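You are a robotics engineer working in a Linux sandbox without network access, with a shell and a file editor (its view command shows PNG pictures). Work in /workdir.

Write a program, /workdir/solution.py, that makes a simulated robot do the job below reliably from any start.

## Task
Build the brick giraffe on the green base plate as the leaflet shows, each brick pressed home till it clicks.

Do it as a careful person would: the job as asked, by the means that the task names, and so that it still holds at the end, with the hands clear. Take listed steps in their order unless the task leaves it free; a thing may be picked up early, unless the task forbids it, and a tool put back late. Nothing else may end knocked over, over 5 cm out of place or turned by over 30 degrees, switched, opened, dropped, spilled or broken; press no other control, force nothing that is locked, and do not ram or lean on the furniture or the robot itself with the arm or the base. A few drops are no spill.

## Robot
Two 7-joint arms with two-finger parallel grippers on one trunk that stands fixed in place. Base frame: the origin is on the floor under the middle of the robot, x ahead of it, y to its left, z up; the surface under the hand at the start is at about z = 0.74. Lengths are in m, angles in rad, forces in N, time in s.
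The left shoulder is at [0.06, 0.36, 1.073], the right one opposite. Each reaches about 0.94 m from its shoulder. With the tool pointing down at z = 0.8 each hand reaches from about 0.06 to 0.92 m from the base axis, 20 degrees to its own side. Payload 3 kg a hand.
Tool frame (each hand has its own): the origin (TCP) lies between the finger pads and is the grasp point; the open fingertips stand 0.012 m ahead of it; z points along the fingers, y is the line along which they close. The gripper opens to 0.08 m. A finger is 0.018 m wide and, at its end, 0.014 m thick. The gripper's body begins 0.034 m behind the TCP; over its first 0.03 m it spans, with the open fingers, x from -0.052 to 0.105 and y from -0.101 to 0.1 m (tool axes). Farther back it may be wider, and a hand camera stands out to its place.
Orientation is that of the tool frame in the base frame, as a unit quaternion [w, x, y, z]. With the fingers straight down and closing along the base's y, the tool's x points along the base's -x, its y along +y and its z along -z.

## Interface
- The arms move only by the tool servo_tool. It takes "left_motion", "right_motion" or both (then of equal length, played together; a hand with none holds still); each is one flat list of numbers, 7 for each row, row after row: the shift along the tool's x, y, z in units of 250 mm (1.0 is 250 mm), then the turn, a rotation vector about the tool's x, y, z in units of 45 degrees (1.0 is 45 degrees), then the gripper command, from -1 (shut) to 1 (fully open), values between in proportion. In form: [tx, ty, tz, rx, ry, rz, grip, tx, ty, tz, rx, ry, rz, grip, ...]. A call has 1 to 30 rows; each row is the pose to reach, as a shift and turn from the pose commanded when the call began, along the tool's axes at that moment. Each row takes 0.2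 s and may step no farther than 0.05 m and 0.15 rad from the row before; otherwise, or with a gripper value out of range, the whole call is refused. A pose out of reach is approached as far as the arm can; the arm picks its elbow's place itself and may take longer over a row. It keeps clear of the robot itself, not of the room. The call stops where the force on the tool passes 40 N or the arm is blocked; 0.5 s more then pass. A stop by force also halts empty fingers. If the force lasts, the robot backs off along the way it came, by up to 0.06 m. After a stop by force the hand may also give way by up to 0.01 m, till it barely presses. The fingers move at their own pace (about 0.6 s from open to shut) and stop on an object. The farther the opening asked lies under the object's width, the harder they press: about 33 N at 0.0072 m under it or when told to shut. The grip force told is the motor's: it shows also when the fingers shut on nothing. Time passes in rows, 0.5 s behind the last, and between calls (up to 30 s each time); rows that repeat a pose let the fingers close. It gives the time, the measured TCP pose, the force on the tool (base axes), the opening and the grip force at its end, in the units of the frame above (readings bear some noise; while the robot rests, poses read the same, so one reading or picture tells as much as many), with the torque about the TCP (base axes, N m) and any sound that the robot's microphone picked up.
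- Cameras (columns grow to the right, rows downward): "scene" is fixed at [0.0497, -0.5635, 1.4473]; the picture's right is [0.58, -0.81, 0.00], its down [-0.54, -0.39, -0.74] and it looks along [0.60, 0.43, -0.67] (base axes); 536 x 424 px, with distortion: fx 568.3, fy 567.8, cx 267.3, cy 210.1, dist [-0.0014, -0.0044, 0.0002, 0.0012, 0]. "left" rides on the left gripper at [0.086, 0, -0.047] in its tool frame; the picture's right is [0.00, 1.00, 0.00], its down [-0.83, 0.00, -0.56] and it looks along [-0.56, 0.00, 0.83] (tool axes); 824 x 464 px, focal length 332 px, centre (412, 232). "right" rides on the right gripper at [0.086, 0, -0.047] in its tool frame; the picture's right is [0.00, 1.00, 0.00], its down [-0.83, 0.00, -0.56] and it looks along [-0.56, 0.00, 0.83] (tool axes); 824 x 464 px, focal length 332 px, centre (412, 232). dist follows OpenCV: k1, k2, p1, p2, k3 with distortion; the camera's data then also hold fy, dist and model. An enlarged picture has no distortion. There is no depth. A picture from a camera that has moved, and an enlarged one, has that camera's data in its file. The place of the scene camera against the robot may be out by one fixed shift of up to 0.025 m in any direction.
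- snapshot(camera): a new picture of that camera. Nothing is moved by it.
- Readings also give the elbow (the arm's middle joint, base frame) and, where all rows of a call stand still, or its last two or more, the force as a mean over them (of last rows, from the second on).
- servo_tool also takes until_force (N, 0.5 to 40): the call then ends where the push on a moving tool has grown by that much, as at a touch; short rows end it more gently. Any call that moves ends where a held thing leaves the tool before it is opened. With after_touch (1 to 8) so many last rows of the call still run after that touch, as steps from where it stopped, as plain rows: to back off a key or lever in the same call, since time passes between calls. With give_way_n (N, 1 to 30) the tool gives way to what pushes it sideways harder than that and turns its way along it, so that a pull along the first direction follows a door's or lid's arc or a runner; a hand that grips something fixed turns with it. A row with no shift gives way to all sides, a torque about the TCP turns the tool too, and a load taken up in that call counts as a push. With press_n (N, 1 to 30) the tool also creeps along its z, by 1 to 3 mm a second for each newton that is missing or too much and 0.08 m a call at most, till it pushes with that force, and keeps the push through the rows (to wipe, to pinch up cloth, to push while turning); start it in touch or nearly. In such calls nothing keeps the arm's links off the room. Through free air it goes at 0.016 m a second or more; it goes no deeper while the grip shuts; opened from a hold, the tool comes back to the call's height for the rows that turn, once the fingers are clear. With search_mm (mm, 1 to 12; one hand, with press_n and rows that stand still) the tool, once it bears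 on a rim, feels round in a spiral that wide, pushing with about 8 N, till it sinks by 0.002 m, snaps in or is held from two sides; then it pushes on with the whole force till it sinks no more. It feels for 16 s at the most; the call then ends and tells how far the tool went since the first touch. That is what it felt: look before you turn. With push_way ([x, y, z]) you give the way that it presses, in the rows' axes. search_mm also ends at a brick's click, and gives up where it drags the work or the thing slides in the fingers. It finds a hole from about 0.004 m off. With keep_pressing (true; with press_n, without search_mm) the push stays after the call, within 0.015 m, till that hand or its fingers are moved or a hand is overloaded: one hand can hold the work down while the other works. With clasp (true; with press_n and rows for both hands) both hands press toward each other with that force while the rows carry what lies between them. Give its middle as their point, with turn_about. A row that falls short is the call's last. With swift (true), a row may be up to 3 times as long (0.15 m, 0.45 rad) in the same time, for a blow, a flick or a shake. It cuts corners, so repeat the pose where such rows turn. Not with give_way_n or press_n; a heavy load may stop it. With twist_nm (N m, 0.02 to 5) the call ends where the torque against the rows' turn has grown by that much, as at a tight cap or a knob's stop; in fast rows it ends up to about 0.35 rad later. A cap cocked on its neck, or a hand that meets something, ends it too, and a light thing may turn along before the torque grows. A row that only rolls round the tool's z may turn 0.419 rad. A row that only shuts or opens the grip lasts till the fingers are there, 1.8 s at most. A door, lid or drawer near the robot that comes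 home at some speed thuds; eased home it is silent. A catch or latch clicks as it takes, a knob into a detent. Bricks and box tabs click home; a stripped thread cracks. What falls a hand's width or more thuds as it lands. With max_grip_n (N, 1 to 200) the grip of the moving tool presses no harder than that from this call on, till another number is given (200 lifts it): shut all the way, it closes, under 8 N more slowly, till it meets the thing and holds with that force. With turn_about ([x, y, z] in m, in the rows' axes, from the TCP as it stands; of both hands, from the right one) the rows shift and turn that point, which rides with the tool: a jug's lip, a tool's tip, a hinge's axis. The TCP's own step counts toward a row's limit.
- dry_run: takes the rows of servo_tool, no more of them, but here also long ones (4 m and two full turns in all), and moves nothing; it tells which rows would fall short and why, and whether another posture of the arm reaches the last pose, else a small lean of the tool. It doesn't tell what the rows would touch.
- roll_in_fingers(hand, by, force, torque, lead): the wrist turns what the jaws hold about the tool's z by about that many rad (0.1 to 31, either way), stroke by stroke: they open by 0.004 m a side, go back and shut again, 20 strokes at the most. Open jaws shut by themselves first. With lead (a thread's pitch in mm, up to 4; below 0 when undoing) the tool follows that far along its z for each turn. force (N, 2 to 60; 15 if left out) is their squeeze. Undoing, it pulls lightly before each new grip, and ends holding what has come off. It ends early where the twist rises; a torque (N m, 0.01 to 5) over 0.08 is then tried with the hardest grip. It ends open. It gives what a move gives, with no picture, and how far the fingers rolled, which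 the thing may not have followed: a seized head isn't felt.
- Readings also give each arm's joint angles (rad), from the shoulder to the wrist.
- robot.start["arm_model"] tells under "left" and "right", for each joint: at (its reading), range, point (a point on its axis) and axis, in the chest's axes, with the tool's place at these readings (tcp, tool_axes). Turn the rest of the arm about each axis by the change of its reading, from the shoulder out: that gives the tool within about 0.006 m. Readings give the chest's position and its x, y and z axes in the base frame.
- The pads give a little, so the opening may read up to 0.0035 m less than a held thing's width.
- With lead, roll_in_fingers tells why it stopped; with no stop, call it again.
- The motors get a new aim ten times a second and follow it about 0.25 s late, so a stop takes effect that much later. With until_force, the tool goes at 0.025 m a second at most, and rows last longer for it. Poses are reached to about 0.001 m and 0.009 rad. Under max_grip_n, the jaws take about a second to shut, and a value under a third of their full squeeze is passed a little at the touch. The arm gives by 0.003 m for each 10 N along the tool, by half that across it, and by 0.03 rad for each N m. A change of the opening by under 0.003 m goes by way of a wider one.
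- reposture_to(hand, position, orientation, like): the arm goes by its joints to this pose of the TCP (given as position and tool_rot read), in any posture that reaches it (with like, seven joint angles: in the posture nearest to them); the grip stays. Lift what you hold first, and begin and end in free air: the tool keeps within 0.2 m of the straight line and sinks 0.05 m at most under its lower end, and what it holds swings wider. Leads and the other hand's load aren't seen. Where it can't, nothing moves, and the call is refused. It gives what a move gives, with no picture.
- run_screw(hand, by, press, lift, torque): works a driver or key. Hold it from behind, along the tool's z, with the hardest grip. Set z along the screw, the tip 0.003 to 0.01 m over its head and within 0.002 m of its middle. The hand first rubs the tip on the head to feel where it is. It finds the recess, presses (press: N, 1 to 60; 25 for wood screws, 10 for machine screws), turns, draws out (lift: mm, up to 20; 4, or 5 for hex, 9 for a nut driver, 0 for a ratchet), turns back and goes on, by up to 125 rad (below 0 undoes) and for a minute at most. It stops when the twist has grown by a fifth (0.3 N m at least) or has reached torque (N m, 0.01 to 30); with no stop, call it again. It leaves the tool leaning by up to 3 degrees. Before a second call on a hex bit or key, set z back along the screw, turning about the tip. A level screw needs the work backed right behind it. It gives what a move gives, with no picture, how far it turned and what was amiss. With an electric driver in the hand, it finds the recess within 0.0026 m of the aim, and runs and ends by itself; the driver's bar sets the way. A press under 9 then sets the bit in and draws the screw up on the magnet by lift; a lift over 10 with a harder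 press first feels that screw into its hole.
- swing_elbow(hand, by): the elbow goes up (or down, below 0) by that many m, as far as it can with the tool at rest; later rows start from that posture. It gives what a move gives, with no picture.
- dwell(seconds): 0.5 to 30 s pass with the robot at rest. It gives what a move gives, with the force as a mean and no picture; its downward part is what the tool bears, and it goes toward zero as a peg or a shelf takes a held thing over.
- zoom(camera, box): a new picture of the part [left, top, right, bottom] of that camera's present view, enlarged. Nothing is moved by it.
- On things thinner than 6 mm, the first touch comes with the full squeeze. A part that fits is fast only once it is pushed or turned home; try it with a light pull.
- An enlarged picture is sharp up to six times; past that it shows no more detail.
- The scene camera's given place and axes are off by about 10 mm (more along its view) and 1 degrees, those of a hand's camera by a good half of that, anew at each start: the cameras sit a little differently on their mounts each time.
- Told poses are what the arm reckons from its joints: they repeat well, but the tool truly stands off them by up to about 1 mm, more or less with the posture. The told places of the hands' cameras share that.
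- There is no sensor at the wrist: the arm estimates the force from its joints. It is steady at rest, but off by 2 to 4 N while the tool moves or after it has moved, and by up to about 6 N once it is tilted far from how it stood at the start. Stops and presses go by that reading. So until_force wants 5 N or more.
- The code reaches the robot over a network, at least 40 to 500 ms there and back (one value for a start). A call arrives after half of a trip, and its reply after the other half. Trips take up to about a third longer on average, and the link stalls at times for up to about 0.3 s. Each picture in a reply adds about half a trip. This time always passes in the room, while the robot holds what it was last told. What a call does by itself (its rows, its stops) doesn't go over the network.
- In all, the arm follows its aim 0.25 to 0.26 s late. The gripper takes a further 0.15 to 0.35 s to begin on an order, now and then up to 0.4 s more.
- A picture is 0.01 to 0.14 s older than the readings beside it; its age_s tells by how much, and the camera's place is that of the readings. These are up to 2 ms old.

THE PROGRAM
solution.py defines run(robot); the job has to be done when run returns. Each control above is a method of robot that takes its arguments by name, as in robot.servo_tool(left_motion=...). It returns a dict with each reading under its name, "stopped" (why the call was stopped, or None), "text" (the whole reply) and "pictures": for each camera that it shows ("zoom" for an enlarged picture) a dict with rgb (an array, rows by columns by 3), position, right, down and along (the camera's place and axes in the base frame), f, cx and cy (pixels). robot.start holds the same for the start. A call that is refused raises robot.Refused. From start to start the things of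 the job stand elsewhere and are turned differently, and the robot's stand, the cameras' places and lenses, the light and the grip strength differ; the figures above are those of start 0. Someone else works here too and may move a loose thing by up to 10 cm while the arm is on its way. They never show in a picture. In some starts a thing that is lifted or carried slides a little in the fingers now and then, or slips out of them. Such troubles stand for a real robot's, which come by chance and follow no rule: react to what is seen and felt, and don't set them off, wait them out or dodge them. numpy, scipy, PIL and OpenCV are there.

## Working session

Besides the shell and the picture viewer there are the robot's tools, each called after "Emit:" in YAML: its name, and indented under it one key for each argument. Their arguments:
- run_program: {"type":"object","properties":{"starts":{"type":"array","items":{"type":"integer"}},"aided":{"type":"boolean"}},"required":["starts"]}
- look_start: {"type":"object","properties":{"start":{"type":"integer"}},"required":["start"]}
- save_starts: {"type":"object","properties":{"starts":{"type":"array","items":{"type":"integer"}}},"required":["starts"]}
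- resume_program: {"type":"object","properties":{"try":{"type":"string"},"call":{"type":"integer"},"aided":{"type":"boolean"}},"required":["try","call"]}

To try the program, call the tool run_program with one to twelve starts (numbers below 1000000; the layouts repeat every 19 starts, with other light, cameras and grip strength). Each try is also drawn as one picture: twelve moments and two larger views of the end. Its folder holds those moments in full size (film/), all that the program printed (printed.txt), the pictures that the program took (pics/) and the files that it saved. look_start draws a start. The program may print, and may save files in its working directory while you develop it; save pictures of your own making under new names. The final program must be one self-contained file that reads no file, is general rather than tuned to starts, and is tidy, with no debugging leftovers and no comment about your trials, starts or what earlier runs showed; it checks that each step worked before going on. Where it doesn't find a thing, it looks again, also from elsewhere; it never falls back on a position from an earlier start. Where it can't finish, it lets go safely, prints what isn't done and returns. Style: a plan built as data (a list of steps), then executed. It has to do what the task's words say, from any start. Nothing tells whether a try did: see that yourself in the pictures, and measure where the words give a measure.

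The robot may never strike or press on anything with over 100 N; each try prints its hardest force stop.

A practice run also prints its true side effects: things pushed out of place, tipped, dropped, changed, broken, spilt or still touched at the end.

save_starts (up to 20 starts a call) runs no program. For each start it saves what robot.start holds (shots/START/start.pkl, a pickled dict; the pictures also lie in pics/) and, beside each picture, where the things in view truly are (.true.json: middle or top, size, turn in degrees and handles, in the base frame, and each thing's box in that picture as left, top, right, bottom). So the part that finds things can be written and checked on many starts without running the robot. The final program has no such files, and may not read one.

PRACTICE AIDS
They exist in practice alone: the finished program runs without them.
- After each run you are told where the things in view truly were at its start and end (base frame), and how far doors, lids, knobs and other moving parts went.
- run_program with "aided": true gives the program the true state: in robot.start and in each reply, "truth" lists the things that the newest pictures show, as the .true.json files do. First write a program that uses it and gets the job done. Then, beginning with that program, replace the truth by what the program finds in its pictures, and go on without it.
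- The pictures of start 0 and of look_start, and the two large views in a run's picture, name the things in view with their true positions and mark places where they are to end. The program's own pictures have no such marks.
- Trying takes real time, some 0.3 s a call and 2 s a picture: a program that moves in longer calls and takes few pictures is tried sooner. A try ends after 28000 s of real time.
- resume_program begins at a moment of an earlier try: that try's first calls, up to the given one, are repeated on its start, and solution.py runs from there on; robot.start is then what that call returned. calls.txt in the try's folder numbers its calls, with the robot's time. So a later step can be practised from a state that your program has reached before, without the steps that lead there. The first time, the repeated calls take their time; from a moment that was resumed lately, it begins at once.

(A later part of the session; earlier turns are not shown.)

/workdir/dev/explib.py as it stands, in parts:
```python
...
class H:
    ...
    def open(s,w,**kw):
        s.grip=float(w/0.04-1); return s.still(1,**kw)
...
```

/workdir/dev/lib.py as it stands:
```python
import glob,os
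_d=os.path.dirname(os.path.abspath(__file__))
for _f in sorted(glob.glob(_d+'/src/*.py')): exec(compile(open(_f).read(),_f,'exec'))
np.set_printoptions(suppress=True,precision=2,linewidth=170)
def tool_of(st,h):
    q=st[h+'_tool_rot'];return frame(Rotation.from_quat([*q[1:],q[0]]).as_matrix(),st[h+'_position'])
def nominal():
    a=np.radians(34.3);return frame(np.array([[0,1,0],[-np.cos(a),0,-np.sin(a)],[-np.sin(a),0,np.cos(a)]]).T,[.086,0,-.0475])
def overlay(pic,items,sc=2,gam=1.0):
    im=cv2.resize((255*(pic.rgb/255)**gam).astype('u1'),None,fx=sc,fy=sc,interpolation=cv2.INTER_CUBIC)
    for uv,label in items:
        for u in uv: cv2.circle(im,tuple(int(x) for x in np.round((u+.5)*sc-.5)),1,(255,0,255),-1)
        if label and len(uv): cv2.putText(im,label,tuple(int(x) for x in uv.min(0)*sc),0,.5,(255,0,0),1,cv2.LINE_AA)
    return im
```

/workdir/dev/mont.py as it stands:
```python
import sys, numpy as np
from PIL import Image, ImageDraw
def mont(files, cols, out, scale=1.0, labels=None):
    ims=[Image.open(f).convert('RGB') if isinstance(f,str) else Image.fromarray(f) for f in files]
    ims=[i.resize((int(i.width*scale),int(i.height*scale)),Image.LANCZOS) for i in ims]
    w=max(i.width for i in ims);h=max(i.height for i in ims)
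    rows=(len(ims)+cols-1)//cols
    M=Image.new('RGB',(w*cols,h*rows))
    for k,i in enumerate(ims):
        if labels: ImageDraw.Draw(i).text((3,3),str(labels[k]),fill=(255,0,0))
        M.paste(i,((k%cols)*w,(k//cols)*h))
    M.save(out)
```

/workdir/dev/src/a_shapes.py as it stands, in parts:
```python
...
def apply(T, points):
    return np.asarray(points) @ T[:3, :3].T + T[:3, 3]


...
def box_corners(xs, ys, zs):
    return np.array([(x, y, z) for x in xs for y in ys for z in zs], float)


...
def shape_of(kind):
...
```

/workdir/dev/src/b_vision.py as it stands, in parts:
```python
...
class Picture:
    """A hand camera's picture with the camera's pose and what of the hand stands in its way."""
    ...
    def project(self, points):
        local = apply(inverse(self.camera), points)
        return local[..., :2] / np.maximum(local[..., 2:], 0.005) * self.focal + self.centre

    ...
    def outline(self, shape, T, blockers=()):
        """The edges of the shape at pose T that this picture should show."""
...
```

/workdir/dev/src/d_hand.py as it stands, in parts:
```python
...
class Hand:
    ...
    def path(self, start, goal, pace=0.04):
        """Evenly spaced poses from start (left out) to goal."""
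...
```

View /workdir/dev/m1.png

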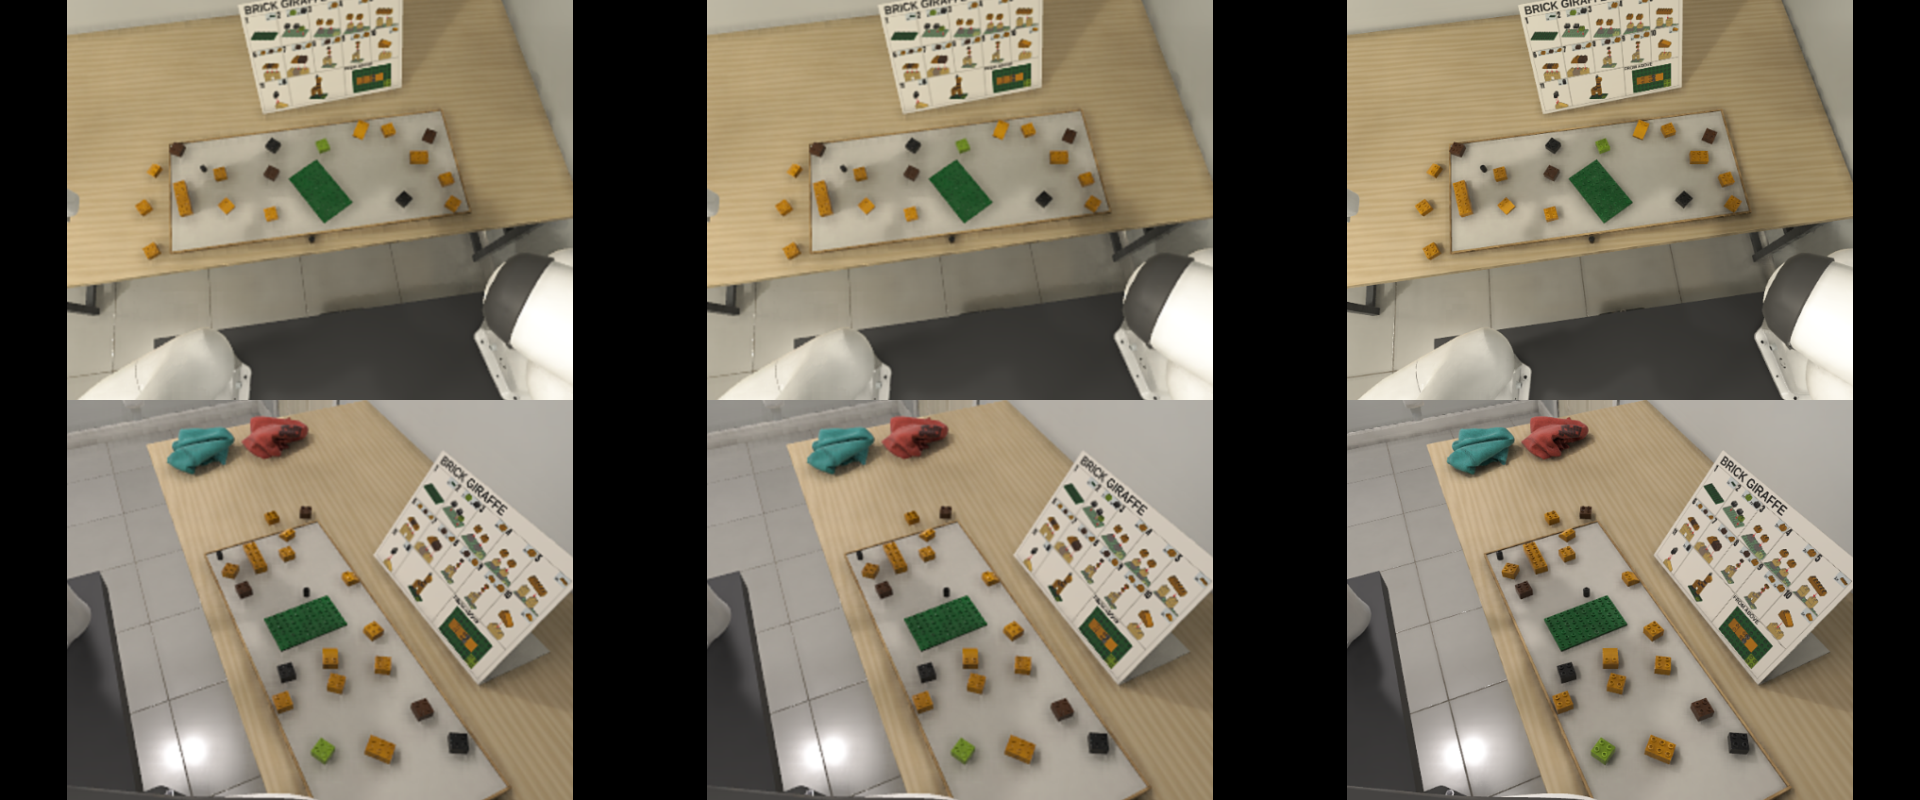

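View /workdir/runs/008_start4/film.png

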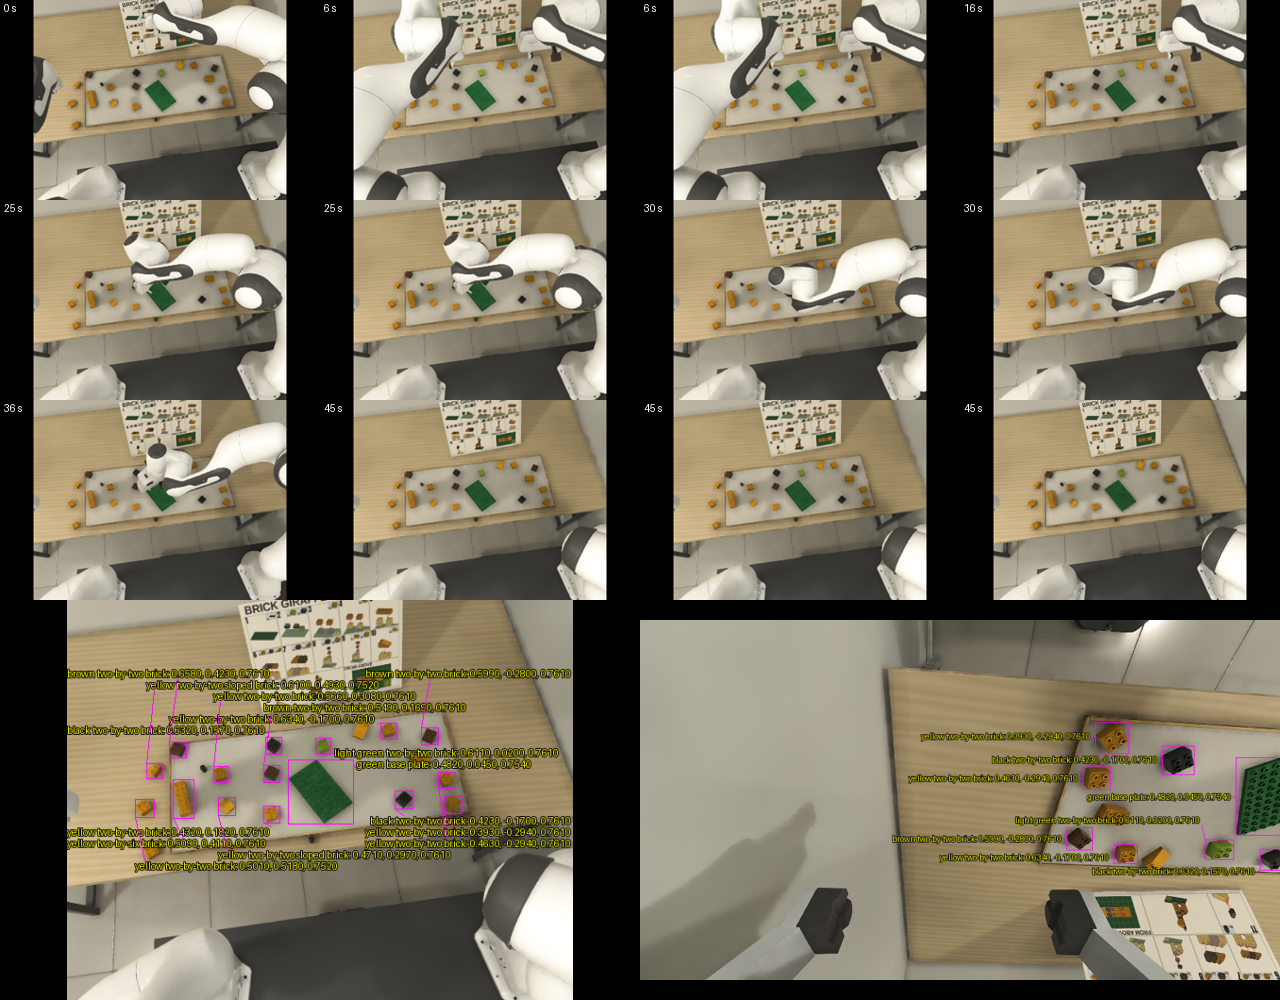

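```bash
cd /workdir && cat > dev/t10.py <<'E'
import sys,pickle,time;sys.path.insert(0,'dev')
from lib import *
from mont import mont
ims=[];lab=[]
for run,ks in(('008_start2',(10,11,12,13)),('008_start13',(10,11,12,13))):
    L=pickle.load(open(f'runs/{run}/log.pkl','rb'));sc=L['scene']
    for k in ks:
        e=L['log'][k]
        pic=Picture(e['pic'],e['tool'],e['mount'],e['opening'])
        items=[]
        for b in sc['bricks']:
            if b['kind']: items.append((pic.outline(shape_of(b['kind']),b['pose']).pixels[::4],b['kind']))
            else: items.append((pic.project(b['pose'][None,:3,3]),'?'))
        for dy in(.2,.3,.4): items.append((pic.project(apply(sc['tray'],box_corners(np.arange(-.2,.3,.01),[-.39-dy],[-.009]))),''))
        items.append((pic.project(sc['fixtures'][::5]),''))
        ims.append(overlay(pic,items,1));lab.append(run)
mont(ims,2,'dev/m1.png',1,lab)
E
python3 dev/t10.py
```

```text
(no output)
```

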